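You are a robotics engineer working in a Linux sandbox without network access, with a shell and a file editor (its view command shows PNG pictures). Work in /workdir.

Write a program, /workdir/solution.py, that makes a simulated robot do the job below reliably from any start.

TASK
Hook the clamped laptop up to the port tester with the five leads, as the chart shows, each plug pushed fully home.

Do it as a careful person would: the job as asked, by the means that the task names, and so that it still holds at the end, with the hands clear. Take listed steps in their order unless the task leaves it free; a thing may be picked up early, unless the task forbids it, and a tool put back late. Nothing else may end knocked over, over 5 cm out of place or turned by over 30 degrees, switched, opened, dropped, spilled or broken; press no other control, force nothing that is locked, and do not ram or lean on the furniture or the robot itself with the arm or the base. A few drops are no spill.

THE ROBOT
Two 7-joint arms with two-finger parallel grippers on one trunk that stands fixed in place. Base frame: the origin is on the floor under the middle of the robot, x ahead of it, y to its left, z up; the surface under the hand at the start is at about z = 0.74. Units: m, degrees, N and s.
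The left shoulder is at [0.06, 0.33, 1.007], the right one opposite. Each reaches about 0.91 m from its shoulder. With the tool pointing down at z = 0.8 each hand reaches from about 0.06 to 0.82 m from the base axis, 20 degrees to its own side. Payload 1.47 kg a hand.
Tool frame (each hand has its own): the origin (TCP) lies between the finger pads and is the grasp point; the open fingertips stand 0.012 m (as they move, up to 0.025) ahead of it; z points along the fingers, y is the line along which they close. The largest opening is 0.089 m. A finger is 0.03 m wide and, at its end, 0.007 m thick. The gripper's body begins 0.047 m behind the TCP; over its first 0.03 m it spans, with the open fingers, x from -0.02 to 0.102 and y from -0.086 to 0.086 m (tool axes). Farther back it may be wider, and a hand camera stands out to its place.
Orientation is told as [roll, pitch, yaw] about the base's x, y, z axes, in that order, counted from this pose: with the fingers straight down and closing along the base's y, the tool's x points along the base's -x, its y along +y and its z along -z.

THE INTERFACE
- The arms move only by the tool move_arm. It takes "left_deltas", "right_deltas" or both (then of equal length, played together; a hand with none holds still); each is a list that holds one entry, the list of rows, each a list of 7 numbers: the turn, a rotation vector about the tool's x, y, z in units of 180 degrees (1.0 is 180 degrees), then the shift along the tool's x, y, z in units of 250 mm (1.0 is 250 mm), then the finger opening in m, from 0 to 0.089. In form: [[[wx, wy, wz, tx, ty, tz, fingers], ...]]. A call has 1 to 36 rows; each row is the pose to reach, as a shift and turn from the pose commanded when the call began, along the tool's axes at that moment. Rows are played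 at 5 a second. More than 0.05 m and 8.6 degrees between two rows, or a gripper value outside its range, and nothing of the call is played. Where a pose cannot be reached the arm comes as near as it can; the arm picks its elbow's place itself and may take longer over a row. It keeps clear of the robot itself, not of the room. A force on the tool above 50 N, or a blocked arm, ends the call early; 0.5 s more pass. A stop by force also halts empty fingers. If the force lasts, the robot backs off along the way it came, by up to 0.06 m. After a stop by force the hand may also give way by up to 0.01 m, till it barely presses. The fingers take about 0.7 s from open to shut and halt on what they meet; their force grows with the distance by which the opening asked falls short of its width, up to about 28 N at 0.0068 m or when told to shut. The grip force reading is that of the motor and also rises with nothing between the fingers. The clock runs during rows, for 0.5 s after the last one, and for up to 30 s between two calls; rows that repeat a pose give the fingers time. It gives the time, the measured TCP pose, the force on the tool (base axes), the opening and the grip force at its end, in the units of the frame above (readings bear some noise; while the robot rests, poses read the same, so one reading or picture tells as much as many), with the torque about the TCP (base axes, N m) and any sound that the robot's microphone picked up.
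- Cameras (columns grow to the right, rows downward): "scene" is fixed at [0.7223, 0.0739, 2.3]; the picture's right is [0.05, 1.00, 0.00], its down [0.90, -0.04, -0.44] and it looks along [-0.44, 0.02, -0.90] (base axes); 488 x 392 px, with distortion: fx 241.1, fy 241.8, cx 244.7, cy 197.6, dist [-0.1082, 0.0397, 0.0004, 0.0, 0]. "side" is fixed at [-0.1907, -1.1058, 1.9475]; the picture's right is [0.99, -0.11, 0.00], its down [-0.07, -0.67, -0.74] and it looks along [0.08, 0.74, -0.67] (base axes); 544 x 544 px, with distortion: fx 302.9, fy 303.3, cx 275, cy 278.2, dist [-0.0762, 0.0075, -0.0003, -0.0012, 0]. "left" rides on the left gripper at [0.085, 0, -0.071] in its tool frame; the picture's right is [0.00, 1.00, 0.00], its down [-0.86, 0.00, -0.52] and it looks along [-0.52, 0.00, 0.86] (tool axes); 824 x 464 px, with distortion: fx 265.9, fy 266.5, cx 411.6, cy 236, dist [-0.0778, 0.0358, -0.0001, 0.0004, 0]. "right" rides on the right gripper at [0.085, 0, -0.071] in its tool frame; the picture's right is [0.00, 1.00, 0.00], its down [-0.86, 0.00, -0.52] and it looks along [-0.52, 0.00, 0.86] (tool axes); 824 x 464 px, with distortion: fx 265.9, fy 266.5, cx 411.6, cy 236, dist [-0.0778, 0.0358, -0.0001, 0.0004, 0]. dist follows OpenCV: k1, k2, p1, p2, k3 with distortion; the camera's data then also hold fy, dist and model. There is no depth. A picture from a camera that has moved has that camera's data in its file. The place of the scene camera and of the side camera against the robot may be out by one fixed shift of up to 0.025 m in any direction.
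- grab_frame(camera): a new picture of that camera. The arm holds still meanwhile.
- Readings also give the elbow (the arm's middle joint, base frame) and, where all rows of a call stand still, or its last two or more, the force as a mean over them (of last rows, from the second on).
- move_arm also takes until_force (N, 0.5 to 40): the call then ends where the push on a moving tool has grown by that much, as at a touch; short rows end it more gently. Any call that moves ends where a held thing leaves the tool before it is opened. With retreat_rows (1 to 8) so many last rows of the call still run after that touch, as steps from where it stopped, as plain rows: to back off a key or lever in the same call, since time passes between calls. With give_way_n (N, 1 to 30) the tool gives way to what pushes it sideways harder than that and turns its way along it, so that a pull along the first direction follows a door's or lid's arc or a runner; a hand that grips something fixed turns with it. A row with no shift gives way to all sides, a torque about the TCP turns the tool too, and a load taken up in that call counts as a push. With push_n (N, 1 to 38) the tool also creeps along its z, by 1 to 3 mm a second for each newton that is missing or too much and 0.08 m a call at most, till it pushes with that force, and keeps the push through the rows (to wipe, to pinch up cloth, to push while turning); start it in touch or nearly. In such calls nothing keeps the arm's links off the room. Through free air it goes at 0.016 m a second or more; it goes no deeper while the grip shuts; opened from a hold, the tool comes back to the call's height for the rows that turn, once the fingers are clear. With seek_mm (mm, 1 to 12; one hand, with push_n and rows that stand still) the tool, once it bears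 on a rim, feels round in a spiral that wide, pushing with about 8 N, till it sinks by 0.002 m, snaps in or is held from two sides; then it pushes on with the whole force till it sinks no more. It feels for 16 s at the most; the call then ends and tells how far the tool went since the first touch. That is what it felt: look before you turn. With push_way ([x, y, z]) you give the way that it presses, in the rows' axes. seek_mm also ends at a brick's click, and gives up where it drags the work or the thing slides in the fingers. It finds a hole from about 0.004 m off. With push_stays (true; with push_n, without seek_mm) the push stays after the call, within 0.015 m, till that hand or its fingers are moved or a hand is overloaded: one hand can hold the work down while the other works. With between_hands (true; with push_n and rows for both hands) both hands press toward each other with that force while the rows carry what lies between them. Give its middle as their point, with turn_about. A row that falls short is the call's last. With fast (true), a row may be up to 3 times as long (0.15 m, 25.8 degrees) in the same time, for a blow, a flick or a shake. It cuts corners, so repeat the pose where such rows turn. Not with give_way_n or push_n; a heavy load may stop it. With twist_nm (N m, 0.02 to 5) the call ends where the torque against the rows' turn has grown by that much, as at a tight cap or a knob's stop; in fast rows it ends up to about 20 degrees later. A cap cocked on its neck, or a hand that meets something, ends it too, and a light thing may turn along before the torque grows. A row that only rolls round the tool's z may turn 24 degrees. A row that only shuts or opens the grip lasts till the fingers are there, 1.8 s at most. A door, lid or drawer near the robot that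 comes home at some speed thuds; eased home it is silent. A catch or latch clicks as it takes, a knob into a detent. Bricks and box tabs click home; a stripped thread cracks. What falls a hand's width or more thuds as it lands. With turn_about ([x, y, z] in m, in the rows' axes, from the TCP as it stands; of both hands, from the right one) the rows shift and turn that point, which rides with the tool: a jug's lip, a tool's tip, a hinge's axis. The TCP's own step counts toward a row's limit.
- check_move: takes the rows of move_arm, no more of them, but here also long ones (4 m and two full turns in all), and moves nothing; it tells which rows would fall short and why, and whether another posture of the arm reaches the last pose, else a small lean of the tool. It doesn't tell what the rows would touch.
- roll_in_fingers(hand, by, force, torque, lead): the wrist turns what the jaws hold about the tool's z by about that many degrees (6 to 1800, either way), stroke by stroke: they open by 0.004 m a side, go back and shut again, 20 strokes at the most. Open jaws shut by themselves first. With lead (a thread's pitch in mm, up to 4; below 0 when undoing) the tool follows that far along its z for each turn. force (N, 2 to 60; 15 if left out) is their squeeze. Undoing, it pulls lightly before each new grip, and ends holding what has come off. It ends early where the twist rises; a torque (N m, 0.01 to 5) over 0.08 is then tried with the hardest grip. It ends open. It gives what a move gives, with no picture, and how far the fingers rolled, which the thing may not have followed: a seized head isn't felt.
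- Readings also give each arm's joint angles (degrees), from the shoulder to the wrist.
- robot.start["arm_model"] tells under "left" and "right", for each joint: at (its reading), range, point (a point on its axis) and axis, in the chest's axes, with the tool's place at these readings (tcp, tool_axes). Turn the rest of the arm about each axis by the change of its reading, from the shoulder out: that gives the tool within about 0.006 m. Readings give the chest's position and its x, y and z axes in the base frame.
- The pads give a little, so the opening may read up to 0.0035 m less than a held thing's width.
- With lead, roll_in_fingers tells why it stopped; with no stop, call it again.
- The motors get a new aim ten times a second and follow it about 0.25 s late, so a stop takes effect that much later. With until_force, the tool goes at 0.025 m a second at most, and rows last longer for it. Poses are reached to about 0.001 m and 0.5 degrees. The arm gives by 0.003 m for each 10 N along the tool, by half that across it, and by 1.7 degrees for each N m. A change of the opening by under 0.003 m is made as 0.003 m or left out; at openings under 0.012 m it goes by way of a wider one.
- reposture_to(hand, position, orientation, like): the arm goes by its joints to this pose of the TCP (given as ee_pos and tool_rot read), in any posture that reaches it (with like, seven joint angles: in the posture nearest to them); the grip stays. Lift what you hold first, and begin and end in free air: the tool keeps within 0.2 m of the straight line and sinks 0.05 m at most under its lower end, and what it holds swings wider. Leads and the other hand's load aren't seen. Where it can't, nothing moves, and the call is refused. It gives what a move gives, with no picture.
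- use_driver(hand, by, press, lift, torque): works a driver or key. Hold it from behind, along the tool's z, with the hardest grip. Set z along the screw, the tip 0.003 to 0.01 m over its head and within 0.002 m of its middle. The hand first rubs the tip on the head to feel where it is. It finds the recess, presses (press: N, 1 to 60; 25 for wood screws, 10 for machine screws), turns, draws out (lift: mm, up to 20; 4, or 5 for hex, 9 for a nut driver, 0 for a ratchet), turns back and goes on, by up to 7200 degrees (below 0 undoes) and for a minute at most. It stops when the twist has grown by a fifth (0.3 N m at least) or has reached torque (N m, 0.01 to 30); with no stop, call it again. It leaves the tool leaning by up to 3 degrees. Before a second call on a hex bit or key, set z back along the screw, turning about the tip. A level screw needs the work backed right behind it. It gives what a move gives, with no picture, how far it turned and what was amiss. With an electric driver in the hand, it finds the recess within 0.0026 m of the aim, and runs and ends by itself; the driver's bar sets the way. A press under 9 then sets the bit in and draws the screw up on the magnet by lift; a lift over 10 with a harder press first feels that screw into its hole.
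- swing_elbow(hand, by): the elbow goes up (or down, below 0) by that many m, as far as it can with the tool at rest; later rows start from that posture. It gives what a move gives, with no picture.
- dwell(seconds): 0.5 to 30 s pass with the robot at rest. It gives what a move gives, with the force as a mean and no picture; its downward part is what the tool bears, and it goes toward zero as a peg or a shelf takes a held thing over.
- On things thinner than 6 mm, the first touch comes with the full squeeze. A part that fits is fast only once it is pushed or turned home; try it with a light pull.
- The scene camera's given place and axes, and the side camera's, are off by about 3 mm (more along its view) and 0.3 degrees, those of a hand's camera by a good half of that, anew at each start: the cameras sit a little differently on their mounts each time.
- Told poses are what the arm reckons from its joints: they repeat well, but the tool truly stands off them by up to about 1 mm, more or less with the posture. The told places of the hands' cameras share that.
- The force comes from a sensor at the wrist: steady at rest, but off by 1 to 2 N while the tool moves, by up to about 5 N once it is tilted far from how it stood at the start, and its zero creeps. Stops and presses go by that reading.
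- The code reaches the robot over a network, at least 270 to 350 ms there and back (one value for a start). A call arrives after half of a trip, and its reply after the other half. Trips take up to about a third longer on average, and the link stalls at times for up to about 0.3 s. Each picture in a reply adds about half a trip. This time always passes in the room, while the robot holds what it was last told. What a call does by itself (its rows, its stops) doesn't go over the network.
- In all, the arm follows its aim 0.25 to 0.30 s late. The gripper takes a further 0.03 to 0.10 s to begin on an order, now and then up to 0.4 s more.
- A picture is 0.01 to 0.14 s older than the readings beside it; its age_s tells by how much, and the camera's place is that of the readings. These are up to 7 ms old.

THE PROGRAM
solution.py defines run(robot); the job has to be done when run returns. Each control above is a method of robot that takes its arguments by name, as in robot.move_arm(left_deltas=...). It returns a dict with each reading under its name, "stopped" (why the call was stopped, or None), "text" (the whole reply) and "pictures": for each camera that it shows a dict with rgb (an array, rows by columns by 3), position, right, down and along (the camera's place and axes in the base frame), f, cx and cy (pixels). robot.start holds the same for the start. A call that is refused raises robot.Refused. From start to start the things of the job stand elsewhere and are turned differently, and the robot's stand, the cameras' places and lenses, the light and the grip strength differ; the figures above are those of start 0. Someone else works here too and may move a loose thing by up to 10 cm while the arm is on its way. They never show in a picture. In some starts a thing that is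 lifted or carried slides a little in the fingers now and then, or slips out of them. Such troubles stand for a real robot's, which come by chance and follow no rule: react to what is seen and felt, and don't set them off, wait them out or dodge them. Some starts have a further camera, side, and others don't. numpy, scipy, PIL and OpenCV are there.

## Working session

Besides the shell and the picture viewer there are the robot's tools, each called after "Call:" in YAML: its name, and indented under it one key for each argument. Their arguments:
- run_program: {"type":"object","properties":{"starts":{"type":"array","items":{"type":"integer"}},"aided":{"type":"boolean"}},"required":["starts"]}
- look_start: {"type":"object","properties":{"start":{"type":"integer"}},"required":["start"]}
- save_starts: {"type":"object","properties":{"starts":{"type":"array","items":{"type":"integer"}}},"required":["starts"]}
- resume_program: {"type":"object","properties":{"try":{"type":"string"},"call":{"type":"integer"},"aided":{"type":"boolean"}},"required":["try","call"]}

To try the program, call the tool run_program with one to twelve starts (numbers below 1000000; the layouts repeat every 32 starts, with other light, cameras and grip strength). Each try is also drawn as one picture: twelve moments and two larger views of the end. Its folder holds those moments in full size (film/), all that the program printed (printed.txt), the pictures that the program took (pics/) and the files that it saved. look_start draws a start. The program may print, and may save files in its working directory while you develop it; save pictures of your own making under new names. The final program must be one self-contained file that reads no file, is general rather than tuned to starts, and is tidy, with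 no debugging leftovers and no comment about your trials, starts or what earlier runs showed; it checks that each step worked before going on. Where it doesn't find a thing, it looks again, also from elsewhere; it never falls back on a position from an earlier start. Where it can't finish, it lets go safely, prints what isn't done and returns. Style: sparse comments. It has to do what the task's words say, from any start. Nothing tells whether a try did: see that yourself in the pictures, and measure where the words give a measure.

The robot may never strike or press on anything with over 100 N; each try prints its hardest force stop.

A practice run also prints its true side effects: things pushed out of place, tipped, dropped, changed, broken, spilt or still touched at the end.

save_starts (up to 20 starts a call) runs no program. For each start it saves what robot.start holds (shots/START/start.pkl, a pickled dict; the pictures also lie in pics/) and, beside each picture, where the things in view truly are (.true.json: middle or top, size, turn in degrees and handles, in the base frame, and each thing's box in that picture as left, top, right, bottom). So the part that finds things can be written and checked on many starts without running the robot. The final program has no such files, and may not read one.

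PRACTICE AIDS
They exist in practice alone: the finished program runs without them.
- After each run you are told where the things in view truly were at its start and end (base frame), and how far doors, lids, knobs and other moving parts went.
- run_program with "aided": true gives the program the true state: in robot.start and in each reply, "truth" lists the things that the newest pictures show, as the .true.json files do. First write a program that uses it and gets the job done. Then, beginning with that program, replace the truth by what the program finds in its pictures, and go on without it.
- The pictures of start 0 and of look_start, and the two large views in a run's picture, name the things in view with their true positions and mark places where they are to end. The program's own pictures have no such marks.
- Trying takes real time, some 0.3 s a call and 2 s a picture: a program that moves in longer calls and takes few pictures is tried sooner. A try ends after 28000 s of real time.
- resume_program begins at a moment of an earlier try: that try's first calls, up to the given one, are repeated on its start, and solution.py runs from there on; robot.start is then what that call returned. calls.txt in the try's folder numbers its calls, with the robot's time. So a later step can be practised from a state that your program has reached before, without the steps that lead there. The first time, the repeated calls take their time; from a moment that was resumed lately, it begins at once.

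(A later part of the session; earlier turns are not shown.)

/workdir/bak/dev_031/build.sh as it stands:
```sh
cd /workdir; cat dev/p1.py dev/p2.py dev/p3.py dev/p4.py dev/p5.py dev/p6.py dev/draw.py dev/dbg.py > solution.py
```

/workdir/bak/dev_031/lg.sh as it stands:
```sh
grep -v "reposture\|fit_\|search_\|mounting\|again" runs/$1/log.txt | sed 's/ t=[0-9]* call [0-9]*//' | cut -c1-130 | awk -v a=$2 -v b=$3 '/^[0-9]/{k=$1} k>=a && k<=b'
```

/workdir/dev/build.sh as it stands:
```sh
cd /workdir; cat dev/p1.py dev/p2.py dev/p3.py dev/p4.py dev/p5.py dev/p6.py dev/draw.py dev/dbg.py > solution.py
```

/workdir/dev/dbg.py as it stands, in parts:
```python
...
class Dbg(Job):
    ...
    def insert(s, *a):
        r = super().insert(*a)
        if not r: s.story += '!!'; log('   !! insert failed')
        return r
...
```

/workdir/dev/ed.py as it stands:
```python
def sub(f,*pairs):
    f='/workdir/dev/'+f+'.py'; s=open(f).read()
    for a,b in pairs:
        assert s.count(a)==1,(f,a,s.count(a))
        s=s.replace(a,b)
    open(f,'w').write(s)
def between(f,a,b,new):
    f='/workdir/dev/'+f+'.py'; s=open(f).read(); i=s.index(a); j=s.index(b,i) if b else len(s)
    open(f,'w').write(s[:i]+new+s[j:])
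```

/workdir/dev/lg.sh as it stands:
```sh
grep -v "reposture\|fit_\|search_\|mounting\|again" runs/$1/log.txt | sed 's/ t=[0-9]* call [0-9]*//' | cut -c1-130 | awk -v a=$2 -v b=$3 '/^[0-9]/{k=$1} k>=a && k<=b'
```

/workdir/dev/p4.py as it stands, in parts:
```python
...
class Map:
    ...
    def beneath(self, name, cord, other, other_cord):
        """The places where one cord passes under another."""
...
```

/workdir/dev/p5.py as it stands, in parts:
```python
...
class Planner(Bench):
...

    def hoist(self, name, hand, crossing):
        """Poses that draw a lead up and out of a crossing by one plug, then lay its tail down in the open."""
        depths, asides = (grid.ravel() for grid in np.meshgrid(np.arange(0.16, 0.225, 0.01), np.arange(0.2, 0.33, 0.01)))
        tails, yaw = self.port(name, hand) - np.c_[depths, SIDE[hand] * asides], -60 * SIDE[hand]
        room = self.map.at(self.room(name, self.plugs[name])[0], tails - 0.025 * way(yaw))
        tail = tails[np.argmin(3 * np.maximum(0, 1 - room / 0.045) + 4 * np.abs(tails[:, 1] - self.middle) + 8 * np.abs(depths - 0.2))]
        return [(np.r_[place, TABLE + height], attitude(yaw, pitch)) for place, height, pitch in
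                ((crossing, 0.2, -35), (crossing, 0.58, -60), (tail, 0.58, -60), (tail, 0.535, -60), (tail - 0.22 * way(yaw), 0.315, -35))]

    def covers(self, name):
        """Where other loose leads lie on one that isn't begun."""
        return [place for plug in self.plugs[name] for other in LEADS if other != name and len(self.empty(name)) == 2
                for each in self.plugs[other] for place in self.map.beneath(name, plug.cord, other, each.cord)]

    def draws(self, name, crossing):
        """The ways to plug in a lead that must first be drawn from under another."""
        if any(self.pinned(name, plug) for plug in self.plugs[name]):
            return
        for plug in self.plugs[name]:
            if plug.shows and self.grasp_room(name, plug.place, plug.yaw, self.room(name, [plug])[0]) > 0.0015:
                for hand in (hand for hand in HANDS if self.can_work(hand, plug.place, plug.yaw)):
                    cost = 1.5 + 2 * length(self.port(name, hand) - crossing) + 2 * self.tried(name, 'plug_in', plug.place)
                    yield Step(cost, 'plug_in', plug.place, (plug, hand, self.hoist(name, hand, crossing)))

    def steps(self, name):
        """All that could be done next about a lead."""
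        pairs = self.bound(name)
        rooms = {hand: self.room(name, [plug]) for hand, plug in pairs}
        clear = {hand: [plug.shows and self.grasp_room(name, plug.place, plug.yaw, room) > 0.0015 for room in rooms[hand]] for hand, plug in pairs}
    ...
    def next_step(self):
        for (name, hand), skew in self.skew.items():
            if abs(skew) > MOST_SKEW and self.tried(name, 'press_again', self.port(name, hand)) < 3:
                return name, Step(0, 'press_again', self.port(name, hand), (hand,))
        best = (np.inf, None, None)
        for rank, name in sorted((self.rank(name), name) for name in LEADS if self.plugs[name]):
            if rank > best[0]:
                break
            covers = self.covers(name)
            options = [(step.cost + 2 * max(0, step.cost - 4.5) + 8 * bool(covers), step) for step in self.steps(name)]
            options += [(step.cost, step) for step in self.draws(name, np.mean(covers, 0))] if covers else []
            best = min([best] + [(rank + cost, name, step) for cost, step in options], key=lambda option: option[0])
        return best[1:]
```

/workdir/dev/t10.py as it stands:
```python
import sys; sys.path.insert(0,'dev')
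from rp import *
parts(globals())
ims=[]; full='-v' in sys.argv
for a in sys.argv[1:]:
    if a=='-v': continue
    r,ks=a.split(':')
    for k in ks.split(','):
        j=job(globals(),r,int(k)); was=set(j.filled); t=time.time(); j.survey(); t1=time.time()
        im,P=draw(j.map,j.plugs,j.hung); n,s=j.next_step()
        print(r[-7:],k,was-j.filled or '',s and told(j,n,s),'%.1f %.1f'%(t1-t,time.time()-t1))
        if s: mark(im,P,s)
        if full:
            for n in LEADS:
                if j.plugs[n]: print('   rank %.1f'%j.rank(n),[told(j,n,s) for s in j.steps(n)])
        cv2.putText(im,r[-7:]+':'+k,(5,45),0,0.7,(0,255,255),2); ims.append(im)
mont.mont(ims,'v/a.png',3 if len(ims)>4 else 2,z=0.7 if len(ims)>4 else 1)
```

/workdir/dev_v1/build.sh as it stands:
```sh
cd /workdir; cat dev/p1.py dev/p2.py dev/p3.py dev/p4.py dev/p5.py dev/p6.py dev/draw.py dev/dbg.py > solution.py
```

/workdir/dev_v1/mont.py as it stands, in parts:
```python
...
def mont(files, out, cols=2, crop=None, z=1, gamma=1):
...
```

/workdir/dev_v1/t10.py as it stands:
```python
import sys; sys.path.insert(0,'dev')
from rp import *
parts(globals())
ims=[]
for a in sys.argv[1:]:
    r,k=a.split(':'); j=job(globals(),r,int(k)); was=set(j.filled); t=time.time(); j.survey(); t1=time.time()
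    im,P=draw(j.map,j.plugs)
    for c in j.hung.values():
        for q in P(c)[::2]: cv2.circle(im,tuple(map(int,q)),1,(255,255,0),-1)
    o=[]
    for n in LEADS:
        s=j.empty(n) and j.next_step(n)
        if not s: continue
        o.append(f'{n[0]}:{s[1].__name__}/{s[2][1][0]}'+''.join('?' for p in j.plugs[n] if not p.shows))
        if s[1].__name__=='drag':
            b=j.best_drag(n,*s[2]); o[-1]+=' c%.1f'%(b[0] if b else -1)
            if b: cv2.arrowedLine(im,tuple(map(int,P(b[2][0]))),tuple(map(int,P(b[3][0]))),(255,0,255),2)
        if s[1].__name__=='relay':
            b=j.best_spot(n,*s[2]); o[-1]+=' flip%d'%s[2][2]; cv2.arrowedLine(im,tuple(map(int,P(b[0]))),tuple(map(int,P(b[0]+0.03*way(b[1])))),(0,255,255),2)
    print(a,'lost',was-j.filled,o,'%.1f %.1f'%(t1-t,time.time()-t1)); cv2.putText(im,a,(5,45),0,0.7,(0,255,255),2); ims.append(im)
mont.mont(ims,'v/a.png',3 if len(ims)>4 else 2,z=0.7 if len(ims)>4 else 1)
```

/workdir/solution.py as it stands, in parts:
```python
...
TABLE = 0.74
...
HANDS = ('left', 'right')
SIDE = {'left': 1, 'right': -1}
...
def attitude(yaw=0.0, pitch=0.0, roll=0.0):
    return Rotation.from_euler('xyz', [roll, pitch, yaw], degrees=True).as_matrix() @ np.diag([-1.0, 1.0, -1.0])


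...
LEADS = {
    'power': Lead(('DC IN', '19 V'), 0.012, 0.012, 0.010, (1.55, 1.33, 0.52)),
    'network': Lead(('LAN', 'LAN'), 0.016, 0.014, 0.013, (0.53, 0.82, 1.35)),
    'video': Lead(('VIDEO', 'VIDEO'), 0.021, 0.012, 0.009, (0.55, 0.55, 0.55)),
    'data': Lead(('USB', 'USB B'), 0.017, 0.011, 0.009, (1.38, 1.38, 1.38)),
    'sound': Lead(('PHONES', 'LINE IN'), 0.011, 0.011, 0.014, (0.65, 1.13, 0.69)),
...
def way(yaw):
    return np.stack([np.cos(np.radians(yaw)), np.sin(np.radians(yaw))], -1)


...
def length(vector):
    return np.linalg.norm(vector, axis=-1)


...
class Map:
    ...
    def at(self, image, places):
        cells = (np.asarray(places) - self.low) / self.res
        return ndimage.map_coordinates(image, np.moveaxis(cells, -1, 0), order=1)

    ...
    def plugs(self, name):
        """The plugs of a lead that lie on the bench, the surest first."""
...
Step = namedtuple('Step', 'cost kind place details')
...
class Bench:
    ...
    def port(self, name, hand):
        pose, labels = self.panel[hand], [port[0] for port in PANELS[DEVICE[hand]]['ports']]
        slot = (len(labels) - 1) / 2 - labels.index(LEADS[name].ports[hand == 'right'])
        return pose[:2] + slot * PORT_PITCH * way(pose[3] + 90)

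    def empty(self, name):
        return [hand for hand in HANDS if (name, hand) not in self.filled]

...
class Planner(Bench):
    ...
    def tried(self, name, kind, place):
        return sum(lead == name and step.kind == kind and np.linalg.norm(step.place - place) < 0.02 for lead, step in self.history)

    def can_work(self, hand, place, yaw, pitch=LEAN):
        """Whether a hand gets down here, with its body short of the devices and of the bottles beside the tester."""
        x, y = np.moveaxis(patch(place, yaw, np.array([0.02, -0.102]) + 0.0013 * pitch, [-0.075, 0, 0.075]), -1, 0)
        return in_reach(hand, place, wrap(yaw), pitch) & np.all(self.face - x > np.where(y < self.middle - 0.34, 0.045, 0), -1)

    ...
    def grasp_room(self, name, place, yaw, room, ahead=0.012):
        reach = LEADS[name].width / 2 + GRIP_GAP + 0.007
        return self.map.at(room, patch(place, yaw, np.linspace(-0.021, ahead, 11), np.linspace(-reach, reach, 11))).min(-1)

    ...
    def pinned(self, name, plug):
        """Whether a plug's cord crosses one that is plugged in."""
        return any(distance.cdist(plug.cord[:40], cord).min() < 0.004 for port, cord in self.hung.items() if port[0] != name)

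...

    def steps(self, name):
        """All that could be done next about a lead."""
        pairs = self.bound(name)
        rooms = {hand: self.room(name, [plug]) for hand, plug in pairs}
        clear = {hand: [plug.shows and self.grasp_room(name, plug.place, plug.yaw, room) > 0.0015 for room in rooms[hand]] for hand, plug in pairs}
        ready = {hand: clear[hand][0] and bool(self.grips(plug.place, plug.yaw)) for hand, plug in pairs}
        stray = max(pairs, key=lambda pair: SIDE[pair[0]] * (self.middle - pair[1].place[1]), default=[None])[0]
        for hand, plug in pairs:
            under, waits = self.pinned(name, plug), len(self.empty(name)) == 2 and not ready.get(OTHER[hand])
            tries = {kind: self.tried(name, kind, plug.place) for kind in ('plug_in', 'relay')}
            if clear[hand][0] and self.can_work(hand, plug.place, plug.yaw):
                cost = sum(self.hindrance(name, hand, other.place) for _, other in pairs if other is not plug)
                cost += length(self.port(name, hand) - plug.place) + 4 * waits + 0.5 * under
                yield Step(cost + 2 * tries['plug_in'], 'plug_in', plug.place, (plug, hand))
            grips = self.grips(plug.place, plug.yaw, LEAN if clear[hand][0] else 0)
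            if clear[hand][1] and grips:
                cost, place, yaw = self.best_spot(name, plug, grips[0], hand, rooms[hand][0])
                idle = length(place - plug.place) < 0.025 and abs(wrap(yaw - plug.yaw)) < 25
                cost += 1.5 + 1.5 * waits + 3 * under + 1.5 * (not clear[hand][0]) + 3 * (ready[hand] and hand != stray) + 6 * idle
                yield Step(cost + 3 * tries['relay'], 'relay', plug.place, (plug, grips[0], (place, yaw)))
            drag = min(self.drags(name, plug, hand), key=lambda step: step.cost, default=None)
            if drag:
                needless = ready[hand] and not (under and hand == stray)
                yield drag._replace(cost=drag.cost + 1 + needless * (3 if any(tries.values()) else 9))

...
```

View /workdir/v/a.png

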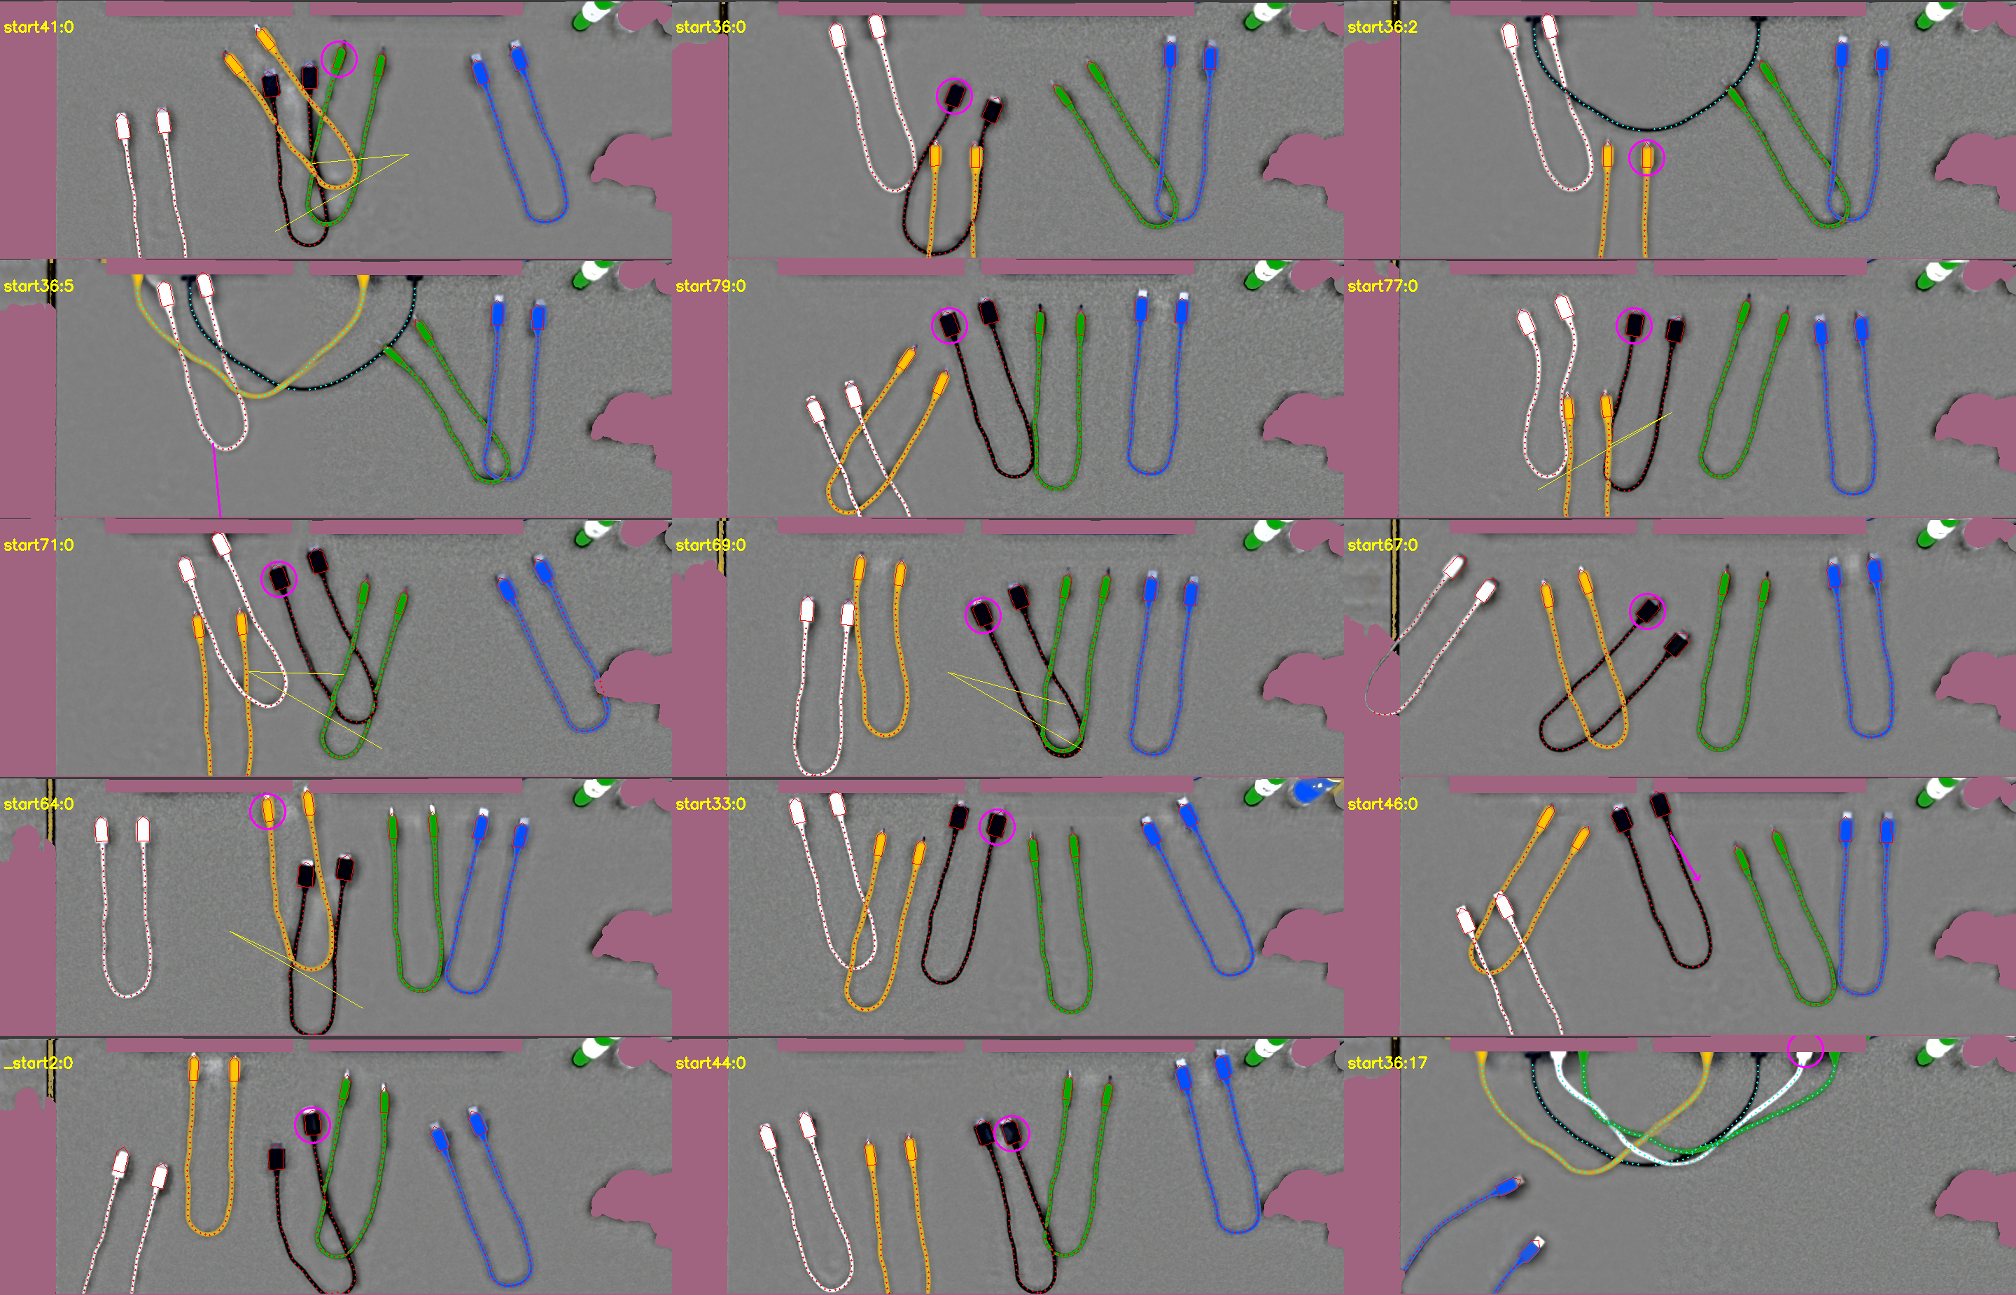

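```bash
cd /workdir && sh dev/build.sh && echo "MOST_STEPS = 3" >> solution.py
```

```text
(no output)
```

Call:
run_program:
  starts: [41,77,71,69]

```text
start 41: the program ran to its end; ended at 145 s after 58 calls; force stops 0; side effects: none; picture: runs/033_start41/film.png
truly, at the start (base frame, m): power lead middle [0.473, 0.009, 0.744]; power plug middle [0.563, 0.112, 0.746], turned -52.0 degrees; power plug middle [0.598, 0.067, 0.746], turned -54.0 degrees; network lead middle [0.433, -0.314, 0.743]; network plug middle [0.552, -0.241, 0.747], turned -70.0 degrees; network plug middle [0.571, -0.295, 0.747], turned -70.0 degrees; video lead middle [0.405, 0.015, 0.745]; video plug middle [0.532, 0.059, 0.746], turned -81.0 degrees; video plug middle [0.544, 0.004, 0.746], turned -89.0 degrees; data lead middle [0.341, 0.22, 0.743]; data plug middle [0.47, 0.268, 0.745], turned -82.0 degrees; data plug middle [0.478, 0.211, 0.745], turned -82.0 degrees; sound lead middle [0.435, -0.039, 0.744]; sound plug middle [0.573, -0.041, 0.746], turned -106.0 degrees; sound plug middle [0.563, -0.098, 0.745], turned -101.0 degrees; swab tube middle [0.625, -0.387, 0.784], turned -90.0 degrees
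truly, at the end (base frame, m): power lead middle [0.353, 0.084, 0.743]; power plug middle [0.481, 0.122, 0.746], turned -84.0 degrees; power plug middle [0.488, 0.086, 0.746], turned -95.0 degrees; network lead middle [0.433, -0.314, 0.743]; network plug middle [0.552, -0.241, 0.747], turned -70.0 degrees; network plug middle [0.571, -0.295, 0.747], turned -70.0 degrees; video lead middle [0.303, 0.13, 0.742]; video plug middle [0.441, 0.102, 0.746], turned 85.0 degrees; video plug middle [0.409, 0.069, 0.746], turned 53.0 degrees; data lead middle [0.341, 0.22, 0.743]; data plug middle [0.47, 0.268, 0.745], turned -82.0 degrees; data plug middle [0.478, 0.211, 0.745], turned -82.0 degrees; sound lead middle [0.531, -0.068, 0.761]; sound plug middle [0.623, 0.111, 0.782], turned -90.0 degrees; sound plug middle [0.623, -0.249, 0.782], turned -90.0 degrees; swab tube middle [0.625, -0.387, 0.784], turned -90.0 degrees
2 filled  Ls Is dv

start 77: the program ran to its end; ended at 143 s after 61 calls; force stops 0; side effects: none; picture: runs/033_start77/film.png
truly, at the start (base frame, m): power lead middle [0.359, 0.096, 0.742]; power plug middle [0.492, 0.124, 0.746], turned -86.0 degrees; power plug middle [0.495, 0.07, 0.746], turned -87.0 degrees; network lead middle [0.469, -0.279, 0.743]; network plug middle [0.601, -0.236, 0.747], turned -84.0 degrees; network plug middle [0.607, -0.294, 0.747], turned -84.0 degrees; video lead middle [0.475, 0.026, 0.744]; video plug middle [0.611, 0.029, 0.746], turned -99.0 degrees; video plug middle [0.602, -0.028, 0.746], turned -99.0 degrees; data lead middle [0.493, 0.15, 0.743]; data plug middle [0.611, 0.184, 0.745], turned -67.0 degrees; data plug middle [0.634, 0.13, 0.745], turned -67.0 degrees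; sound lead middle [0.492, -0.115, 0.743]; sound plug middle [0.631, -0.127, 0.745], turned -107.0 degrees; sound plug middle [0.614, -0.183, 0.745], turned -107.0 degrees; swab tube middle [0.675, -0.387, 0.784], turned -90.0 degrees
truly, at the end (base frame, m): power lead middle [0.403, 0.003, 0.745]; power plug middle [0.467, 0.149, 0.747], turned 165.0 degrees; power plug middle [0.39, 0.113, 0.746], turned 154.0 degrees; network lead middle [0.469, -0.279, 0.743]; network plug middle [0.601, -0.236, 0.747], turned -84.0 degrees; network plug middle [0.607, -0.294, 0.747], turned -84.0 degrees; video lead middle [0.569, 0.015, 0.76]; video plug middle [0.67, 0.176, 0.782], turned -90.0 degrees; video plug middle [0.671, -0.15, 0.782], turned -90.0 degrees; data lead middle [0.493, 0.15, 0.743]; data plug middle [0.611, 0.184, 0.745], turned -67.0 degrees; data plug middle [0.634, 0.13, 0.745], turned -67.0 degrees; sound lead middle [0.492, -0.115, 0.743]; sound plug middle [0.631, -0.127, 0.745], turned -107.0 degrees; sound plug middle [0.614, -0.183, 0.745], turned -107.0 degrees; swab tube middle [0.675, -0.387, 0.784], turned -90.0 degrees
2 filled  Lv rv Iv

start 71: the program ran to its end; ended at 124 s after 54 calls; force stops 0; side effects: none; picture: runs/033_start71/film.png
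truly, at the start (base frame, m): power lead middle [0.417, 0.219, 0.743]; power plug middle [0.549, 0.262, 0.746], turned -81.0 degrees; power plug middle [0.553, 0.2, 0.746], turned -83.0 degrees; network lead middle [0.493, -0.262, 0.743]; network plug middle [0.602, -0.176, 0.747], turned -64.0 degrees; network plug middle [0.628, -0.228, 0.747], turned -64.0 degrees; video lead middle [0.506, 0.069, 0.744]; video plug middle [0.618, 0.146, 0.746], turned -73.0 degrees; video plug middle [0.643, 0.092, 0.746], turned -71.0 degrees; data lead middle [0.526, 0.197, 0.744]; data plug middle [0.628, 0.277, 0.745], turned -71.0 degrees; data plug middle [0.666, 0.229, 0.745], turned -65.0 degrees; sound lead middle [0.46, 0.037, 0.744]; sound plug middle [0.6, 0.027, 0.746], turned -101.0 degrees; sound plug middle [0.584, -0.027, 0.745], turned -106.0 degrees; swab tube middle [0.675, -0.287, 0.784], turned -90.0 degrees
truly, at the end (base frame, m): power lead middle [0.417, 0.219, 0.743]; power plug middle [0.549, 0.262, 0.746], turned -81.0 degrees; power plug middle [0.553, 0.2, 0.746], turned -83.0 degrees; network lead middle [0.493, -0.262, 0.743]; network plug middle [0.602, -0.176, 0.747], turned -64.0 degrees; network plug middle [0.628, -0.228, 0.747], turned -64.0 degrees; video lead middle [0.483, -0.069, 0.752]; video plug middle [0.415, 0.086, 0.746], turned -9.0 degrees; video plug middle [0.67, -0.05, 0.782], turned -90.0 degrees; data lead middle [0.526, 0.197, 0.744]; data plug middle [0.628, 0.277, 0.745], turned -71.0 degrees; data plug middle [0.666, 0.229, 0.745], turned -65.0 degrees; sound lead middle [0.453, 0.003, 0.743]; sound plug middle [0.594, 0.022, 0.745], turned -84.0 degrees; sound plug middle [0.584, -0.027, 0.745], turned -101.0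 degrees; swab tube middle [0.675, -0.287, 0.784], turned -90.0 degrees
1 filled  Lv! Lv dv

start 69: the program ran to its end; ended at 144 s after 60 calls; force stops 0; side effects: none; picture: runs/033_start69/film.png
truly, at the start (base frame, m): power lead middle [0.543, 0.146, 0.743]; power plug middle [0.681, 0.176, 0.746], turned -98.0 degrees; power plug middle [0.673, 0.119, 0.746], turned -98.0 degrees; network lead middle [0.516, -0.252, 0.743]; network plug middle [0.655, -0.239, 0.747], turned -97.0 degrees; network plug middle [0.648, -0.297, 0.747], turned -97.0 degrees; video lead middle [0.508, -0.082, 0.743]; video plug middle [0.617, 0.001, 0.746], turned -66.0 degrees; video plug middle [0.642, -0.051, 0.746], turned -69.0 degrees; data lead middle [0.482, 0.233, 0.743]; data plug middle [0.618, 0.25, 0.745], turned -95.0 degrees; data plug middle [0.613, 0.192, 0.745], turned -95.0 degrees; sound lead middle [0.525, -0.124, 0.745]; sound plug middle [0.659, -0.118, 0.745], turned -99.0 degrees; sound plug middle [0.66, -0.174, 0.745], turned -101.0 degrees; swab tube middle [0.725, -0.387, 0.784], turned -90.0 degrees
truly, at the end (base frame, m): power lead middle [0.543, 0.146, 0.743]; power plug middle [0.681, 0.176, 0.746], turned -98.0 degrees; power plug middle [0.673, 0.119, 0.746], turned -98.0 degrees; network lead middle [0.516, -0.252, 0.743]; network plug middle [0.655, -0.239, 0.747], turned -97.0 degrees; network plug middle [0.648, -0.297, 0.747], turned -97.0 degrees; video lead middle [0.647, 0.014, 0.763]; video plug middle [0.72, -0.15, 0.782], turned -91.0 degrees; video plug middle [0.72, 0.177, 0.782], turned -90.0 degrees; data lead middle [0.482, 0.233, 0.743]; data plug middle [0.618, 0.25, 0.745], turned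 -95.0 degrees; data plug middle [0.613, 0.192, 0.745], turned -95.0 degrees; sound lead middle [0.525, -0.139, 0.743]; sound plug middle [0.662, -0.12, 0.745], turned -92.0 degrees; sound plug middle [0.66, -0.174, 0.745], turned -99.0 degrees; swab tube middle [0.725, -0.387, 0.784], turned -90.0 degrees
2 filled  Lv (nosnap) dv Iv
```

```bash
cd /workdir; for s in 41 77 71 69; do sh dev/lg.sh 033_start$s 0 5; done; python - <<'P'
import sys; sys.path.insert(0,'dev'); import mont
mont.mont([f'runs/033_start{s}/m{k:02d}.png' for s in (41,77,71,69) for k in (1,2,3)],'v/a.png',3,z=0.7)
P
```

```text
0 LIFT sound c2.0 left (0.07 -0.05 -17) via (0.21 -0.01 0) tail (0.20 -0.14 0)
1 plug_in sound c0.3 (0.22 -0.08 -54) right
2 drag video c2.9 left (0.26 0.06 1)>(0.38 0.17 -22)
0 LIFT video c2.0 left (0.08 0.02 -8) via (0.25 0.06 0) tail (0.20 -0.03 0)
1 relay video c3.1 (0.23 0.04 -77) ('right', 0, 0) >(0.20 0.00 -35)
2 plug_in video c0.3 (0.20 -0.01 -45) right
0 LIFT video c2.0 right (0.07 0.04 20) via (0.20 -0.05 0) tail (0.20 0.08 0)
  !! heard thud call 17
  !! stopped stopped in row 4 (right hand): the held thing left the tool; the commanded pose is now the measured one call 17
   !! opening 0.0
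   !! pick failed
1 LIFT video c2.0 right (0.04 -0.02 19) via (0.21 -0.05 0) tail (0.20 0.08 0)
2 drag video c1.5 left (0.25 0.00 78)>(0.28 -0.06 78)
0 LIFT video c2.0 right (0.12 -0.01 22) via (0.24 -0.12 0) tail (0.20 0.04 0)
   push 26 [-7.907  1.495 -1.   ] None
1 drag video c1.2 right (0.24 -0.07 -75)>(0.24 -0.10 -75)
2 plug_in video c0.4 (0.26 -0.07 133) left
```

View /workdir/v/a.png

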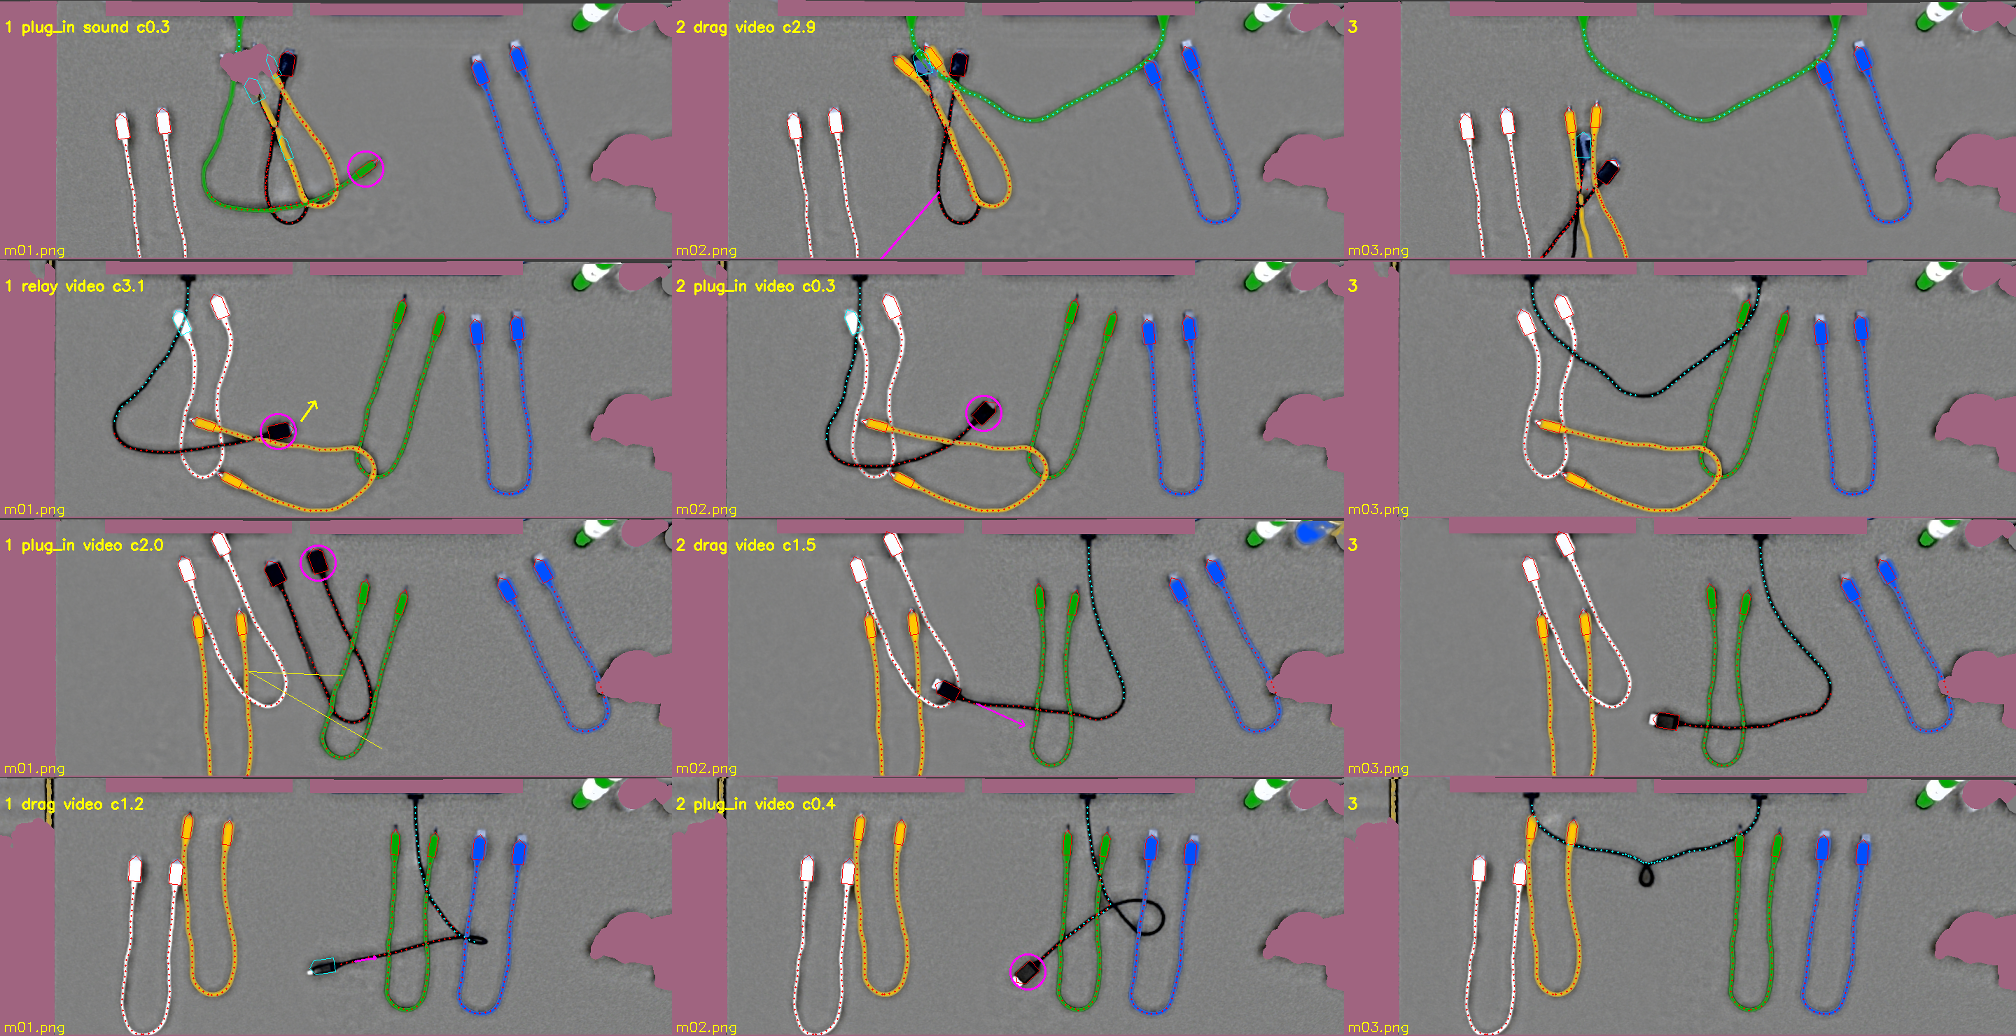

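```bash
cd /workdir && cat > /tmp/e1.py <<'E'
import sys; sys.path.insert(0,'dev')
from ed import *
between('p5','    def hoist(','    def steps(','''    def hoist(self, name, hand, crossing):
        """Poses that draw a lead up and out of a crossing by one plug, then lay its tail down in the open, untwisted."""
        side, crossing = SIDE[hand], np.maximum(crossing, [self.face - 0.21, -1])
        depths, asides = (grid.ravel() for grid in np.meshgrid(np.arange(0.22, 0.285, 0.01), np.arange(0.14, 0.26, 0.01)))
        tails = self.port(name, hand) - np.c_[depths, side * asides]
        room = self.map.at(self.room(name, self.plugs[name])[0], tails + 0.025 * way(55 * side))
        tail = tails[np.argmin(3 * np.maximum(0, 1 - room / 0.045) + 10 * np.abs(tails[:, 1] - self.middle) + 8 * np.abs(depths - 0.27))]
        route = ((crossing, 0.2, -40, -35), (crossing, 0.58, -40, -65), (tail, 0.58, 15, -70), (tail, 0.535, 15, -70),
                 (tail + 0.06 * way(55 * side), 0.475, 15, -65), (tail + 0.27 * way(77 * side), 0.27, 15, -30))
        return [(np.r_[place, TABLE + height], attitude(yaw * side, pitch)) for place, height, yaw, pitch in route]

    def covers(self, name, other):
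        """Where another loose lead lies on one that isn't begun."""
        return [place for plug in self.plugs[name] for each in self.plugs[other] if other != name and len(self.empty(name)) == 2
                for place in self.map.beneath(name, plug.cord, other, each.cord)]

    def draws(self, name, crossing):
        """The ways to plug in a lead that must first be drawn from under another."""
        linked = any(self.covers(name, other) and self.covers(other, name) for other in LEADS)
        if any(self.pinned(name, plug) for plug in self.plugs[name]):
            return
        for plug in self.plugs[name]:
            if plug.shows and self.grasp_room(name, plug.place, plug.yaw, self.room(name, [plug])[0]) > 0.0015:
                for hand in (hand for hand in HANDS if self.can_work(hand, plug.place, plug.yaw)):
                    cost = 4 * (not linked) + 2 * length(self.port(name, hand) - crossing) + 2 * self.tried(name, 'plug_in', plug.place)
                    yield Step(cost, 'plug_in', plug.place, (plug, hand, self.hoist(name, hand, crossing)))

''')
sub('p5',("covers = self.covers(name)\n","covers = [place for other in LEADS for place in self.covers(name, other)]\n"))
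E
python /tmp/e1.py; python dev/t10.py 031_start41:0 031_start36:0,2 031_start79:0,2 031_start77:0 031_start71:0 031_start69:0 031_start64:0;  sh dev/build.sh && echo "MOST_STEPS = 2" >> solution.py
```

```text
start41 0  LIFT sound c0.5 left (0.07 -0.05 -18) via (0.21 -0.01 0) tail (0.28 -0.12 0) 1.7 5.4
start36 0  plug_in video c0.2 (0.12 0.04 -20) left 1.8 1.7
start36 2  plug_in power c0.2 (0.21 0.01 1) right 1.6 0.8
start79 0  plug_in video c0.1 (0.08 0.04 21) left 1.9 1.9
start79 2  drag sound c1.2 right (0.14 -0.14 2)>(0.26 -0.14 2) 1.7 3.8
start77 0  LIFT video c0.5 left (0.08 0.02 -8) via (0.21 0.06 0) tail (0.27 -0.01 0) 2.0 2.2
start71 0  LIFT video c0.5 right (0.07 0.04 20) via (0.20 -0.05 0) tail (0.27 0.02 0) 2.0 2.3
start69 0  plug_in power c0.1 (0.05 0.17 -8) left 2.0 3.9
start64 0  plug_in sound c0.1 (0.05 -0.18 4) right 1.8 5.6
```

Call:
run_program:
  starts: [73,45,39]

```text
start 73: the program ran to its end; ended at 114 s after 48 calls; force stops 0; side effects: none; picture: runs/034_start73/film.png
truly, at the start (base frame, m): power lead middle [0.473, 0.009, 0.744]; power plug middle [0.563, 0.112, 0.746], turned -52.0 degrees; power plug middle [0.598, 0.067, 0.746], turned -54.0 degrees; network lead middle [0.433, -0.314, 0.743]; network plug middle [0.552, -0.241, 0.747], turned -70.0 degrees; network plug middle [0.571, -0.295, 0.747], turned -70.0 degrees; video lead middle [0.405, 0.015, 0.745]; video plug middle [0.532, 0.059, 0.746], turned -81.0 degrees; video plug middle [0.544, 0.004, 0.746], turned -89.0 degrees; data lead middle [0.341, 0.22, 0.743]; data plug middle [0.47, 0.268, 0.745], turned -82.0 degrees; data plug middle [0.478, 0.211, 0.745], turned -82.0 degrees; sound lead middle [0.435, -0.039, 0.744];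 sound plug middle [0.573, -0.041, 0.746], turned -106.0 degrees; sound plug middle [0.563, -0.098, 0.745], turned -101.0 degrees; swab tube middle [0.625, -0.387, 0.784], turned -90.0 degrees
truly, at the end (base frame, m): power lead middle [0.456, 0.018, 0.744]; power plug middle [0.561, 0.113, 0.747], turned -46.0 degrees; power plug middle [0.574, 0.069, 0.746], turned -52.0 degrees; network lead middle [0.433, -0.314, 0.743]; network plug middle [0.552, -0.241, 0.747], turned -70.0 degrees; network plug middle [0.571, -0.295, 0.747], turned -70.0 degrees; video lead middle [0.434, 0.041, 0.745]; video plug middle [0.562, 0.088, 0.746], turned 109.0 degrees; video plug middle [0.562, 0.031, 0.747], turned 80.0 degrees; data lead middle [0.341, 0.22, 0.743]; data plug middle [0.47, 0.268, 0.745], turned -82.0 degrees; data plug middle [0.478, 0.211, 0.745], turned -82.0 degrees; sound lead middle [0.531, -0.068, 0.76]; sound plug middle [0.623, 0.111, 0.782], turned -90.0 degrees; sound plug middle [0.623, -0.249, 0.782], turned -90.0 degrees; swab tube middle [0.625, -0.387, 0.784], turned -90.0 degrees
2 filled  Ls Is

start 45: the program ran to its end; ended at 104 s after 44 calls; force stops 0; side effects: none; picture: runs/034_start45/film.png
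truly, at the start (base frame, m): power lead middle [0.359, 0.096, 0.742]; power plug middle [0.492, 0.124, 0.746], turned -86.0 degrees; power plug middle [0.495, 0.07, 0.746], turned -87.0 degrees; network lead middle [0.469, -0.279, 0.743]; network plug middle [0.601, -0.236, 0.747], turned -84.0 degrees; network plug middle [0.607, -0.294, 0.747], turned -84.0 degrees; video lead middle [0.475, 0.026, 0.744]; video plug middle [0.611, 0.029, 0.746], turned -99.0 degrees; video plug middle [0.602, -0.028, 0.746], turned -99.0 degrees; data lead middle [0.493, 0.15, 0.743]; data plug middle [0.611, 0.184, 0.745], turned -67.0 degrees; data plug middle [0.634, 0.13, 0.745], turned -67.0 degrees; sound lead middle [0.492, -0.115, 0.743]; sound plug middle [0.631, -0.127, 0.745], turned -107.0 degrees; sound plug middle [0.614, -0.183, 0.745], turned -107.0 degrees; swab tube middle [0.675, -0.387, 0.784], turned -90.0 degrees
truly, at the end (base frame, m): power lead middle [0.465, -0.009, 0.745]; power plug middle [0.48, 0.143, 0.746], turned -177.0 degrees; power plug middle [0.421, 0.101, 0.746], turned 173.0 degrees; network lead middle [0.469, -0.279, 0.743]; network plug middle [0.601, -0.236, 0.747], turned -84.0 degrees; network plug middle [0.607, -0.294, 0.747], turned -84.0 degrees; video lead middle [0.638, 0.292, 0.75]; video plug middle [0.67, 0.177, 0.782], turned -90.0 degrees; video plug middle [0.497, 0.288, 0.747], turned 111.0 degrees; data lead middle [0.572, 0.232, 0.743]; data plug middle [0.664, 0.156, 0.745], turned -112.0 degrees; data plug middle [0.644, 0.12, 0.745], turned -105.0 degrees; sound lead middle [0.492, -0.115, 0.743]; sound plug middle [0.631, -0.127, 0.745], turned -107.0 degrees; sound plug middle [0.614, -0.183, 0.745],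 turned -107.0 degrees; swab tube middle [0.675, -0.387, 0.784], turned -90.0 degrees
1 filled  Lv dv

start 39: the program ran to its end; ended at 111 s after 49 calls; force stops 0; side effects: none; picture: runs/034_start39/film.png
truly, at the start (base frame, m): power lead middle [0.417, 0.219, 0.743]; power plug middle [0.549, 0.262, 0.746], turned -81.0 degrees; power plug middle [0.553, 0.2, 0.746], turned -83.0 degrees; network lead middle [0.492, -0.262, 0.743]; network plug middle [0.602, -0.176, 0.747], turned -64.0 degrees; network plug middle [0.628, -0.228, 0.747], turned -64.0 degrees; video lead middle [0.506, 0.069, 0.744]; video plug middle [0.618, 0.145, 0.746], turned -73.0 degrees; video plug middle [0.643, 0.092, 0.746], turned -71.0 degrees; data lead middle [0.526, 0.197, 0.744]; data plug middle [0.628, 0.277, 0.745], turned -71.0 degrees; data plug middle [0.666, 0.228, 0.745], turned -65.0 degrees; sound lead middle [0.46, 0.037, 0.744]; sound plug middle [0.6, 0.027, 0.746], turned -101.0 degrees; sound plug middle [0.584, -0.027, 0.745], turned -106.0 degrees
truly, at the end (base frame, m): power lead middle [0.417, 0.219, 0.743]; power plug middle [0.549, 0.262, 0.746], turned -81.0 degrees; power plug middle [0.553, 0.2, 0.746], turned -83.0 degrees; network lead middle [0.492, -0.262, 0.743]; network plug middle [0.602, -0.176, 0.747], turned -64.0 degrees; network plug middle [0.628, -0.228, 0.747], turned -64.0 degrees; video lead middle [0.578, 0.119, 0.773]; video plug middle [0.67, -0.05, 0.782], turned -90.0 degrees; video plug middle [0.67, 0.276, 0.782], turned 90.0 degrees; data lead middle [0.526, 0.197, 0.744]; data plug middle [0.628, 0.277, 0.745], turned -71.0 degrees; data plug middle [0.666, 0.228, 0.745], turned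 -65.0 degrees; sound lead middle [0.457, 0.024, 0.743]; sound plug middle [0.598, 0.027, 0.745], turned -96.0 degrees; sound plug middle [0.584, -0.027, 0.745], turned -105.0 degrees; swab tube middle [0.675, -0.287, 0.784], turned -90.0 degrees
2 filled  Lv Iv
```

```bash
cd /workdir; for s in 73 45 39; do sh dev/lg.sh 034_start$s 0 5; done; python - <<'P'
import sys; sys.path.insert(0,'dev'); import mont
mont.mont([f'runs/034_start{s}/m{k:02d}.png' for s in (73,45,39) for k in (0,1,2)],'v/a.png',3,z=0.7)
P
```

```text
0 LIFT sound c0.5 left (0.07 -0.05 -18) via (0.21 -0.01 0) tail (0.28 -0.12 0)
   push 26 [-3.065  0.071 -0.6  ] snap
1 plug_in sound c0.3 (0.29 -0.12 -90) right
0 LIFT video c0.6 left (0.08 0.03 -8) via (0.21 0.06 0) tail (0.27 -0.01 0)
1 drag video c3.1 left (0.26 0.22 75)>(0.07 0.33 44)
0 LIFT video c0.5 right (0.07 0.04 19) via (0.20 -0.05 0) tail (0.22 0.01 0)
1 plug_in video c0.3 (0.24 -0.02 89) left
```

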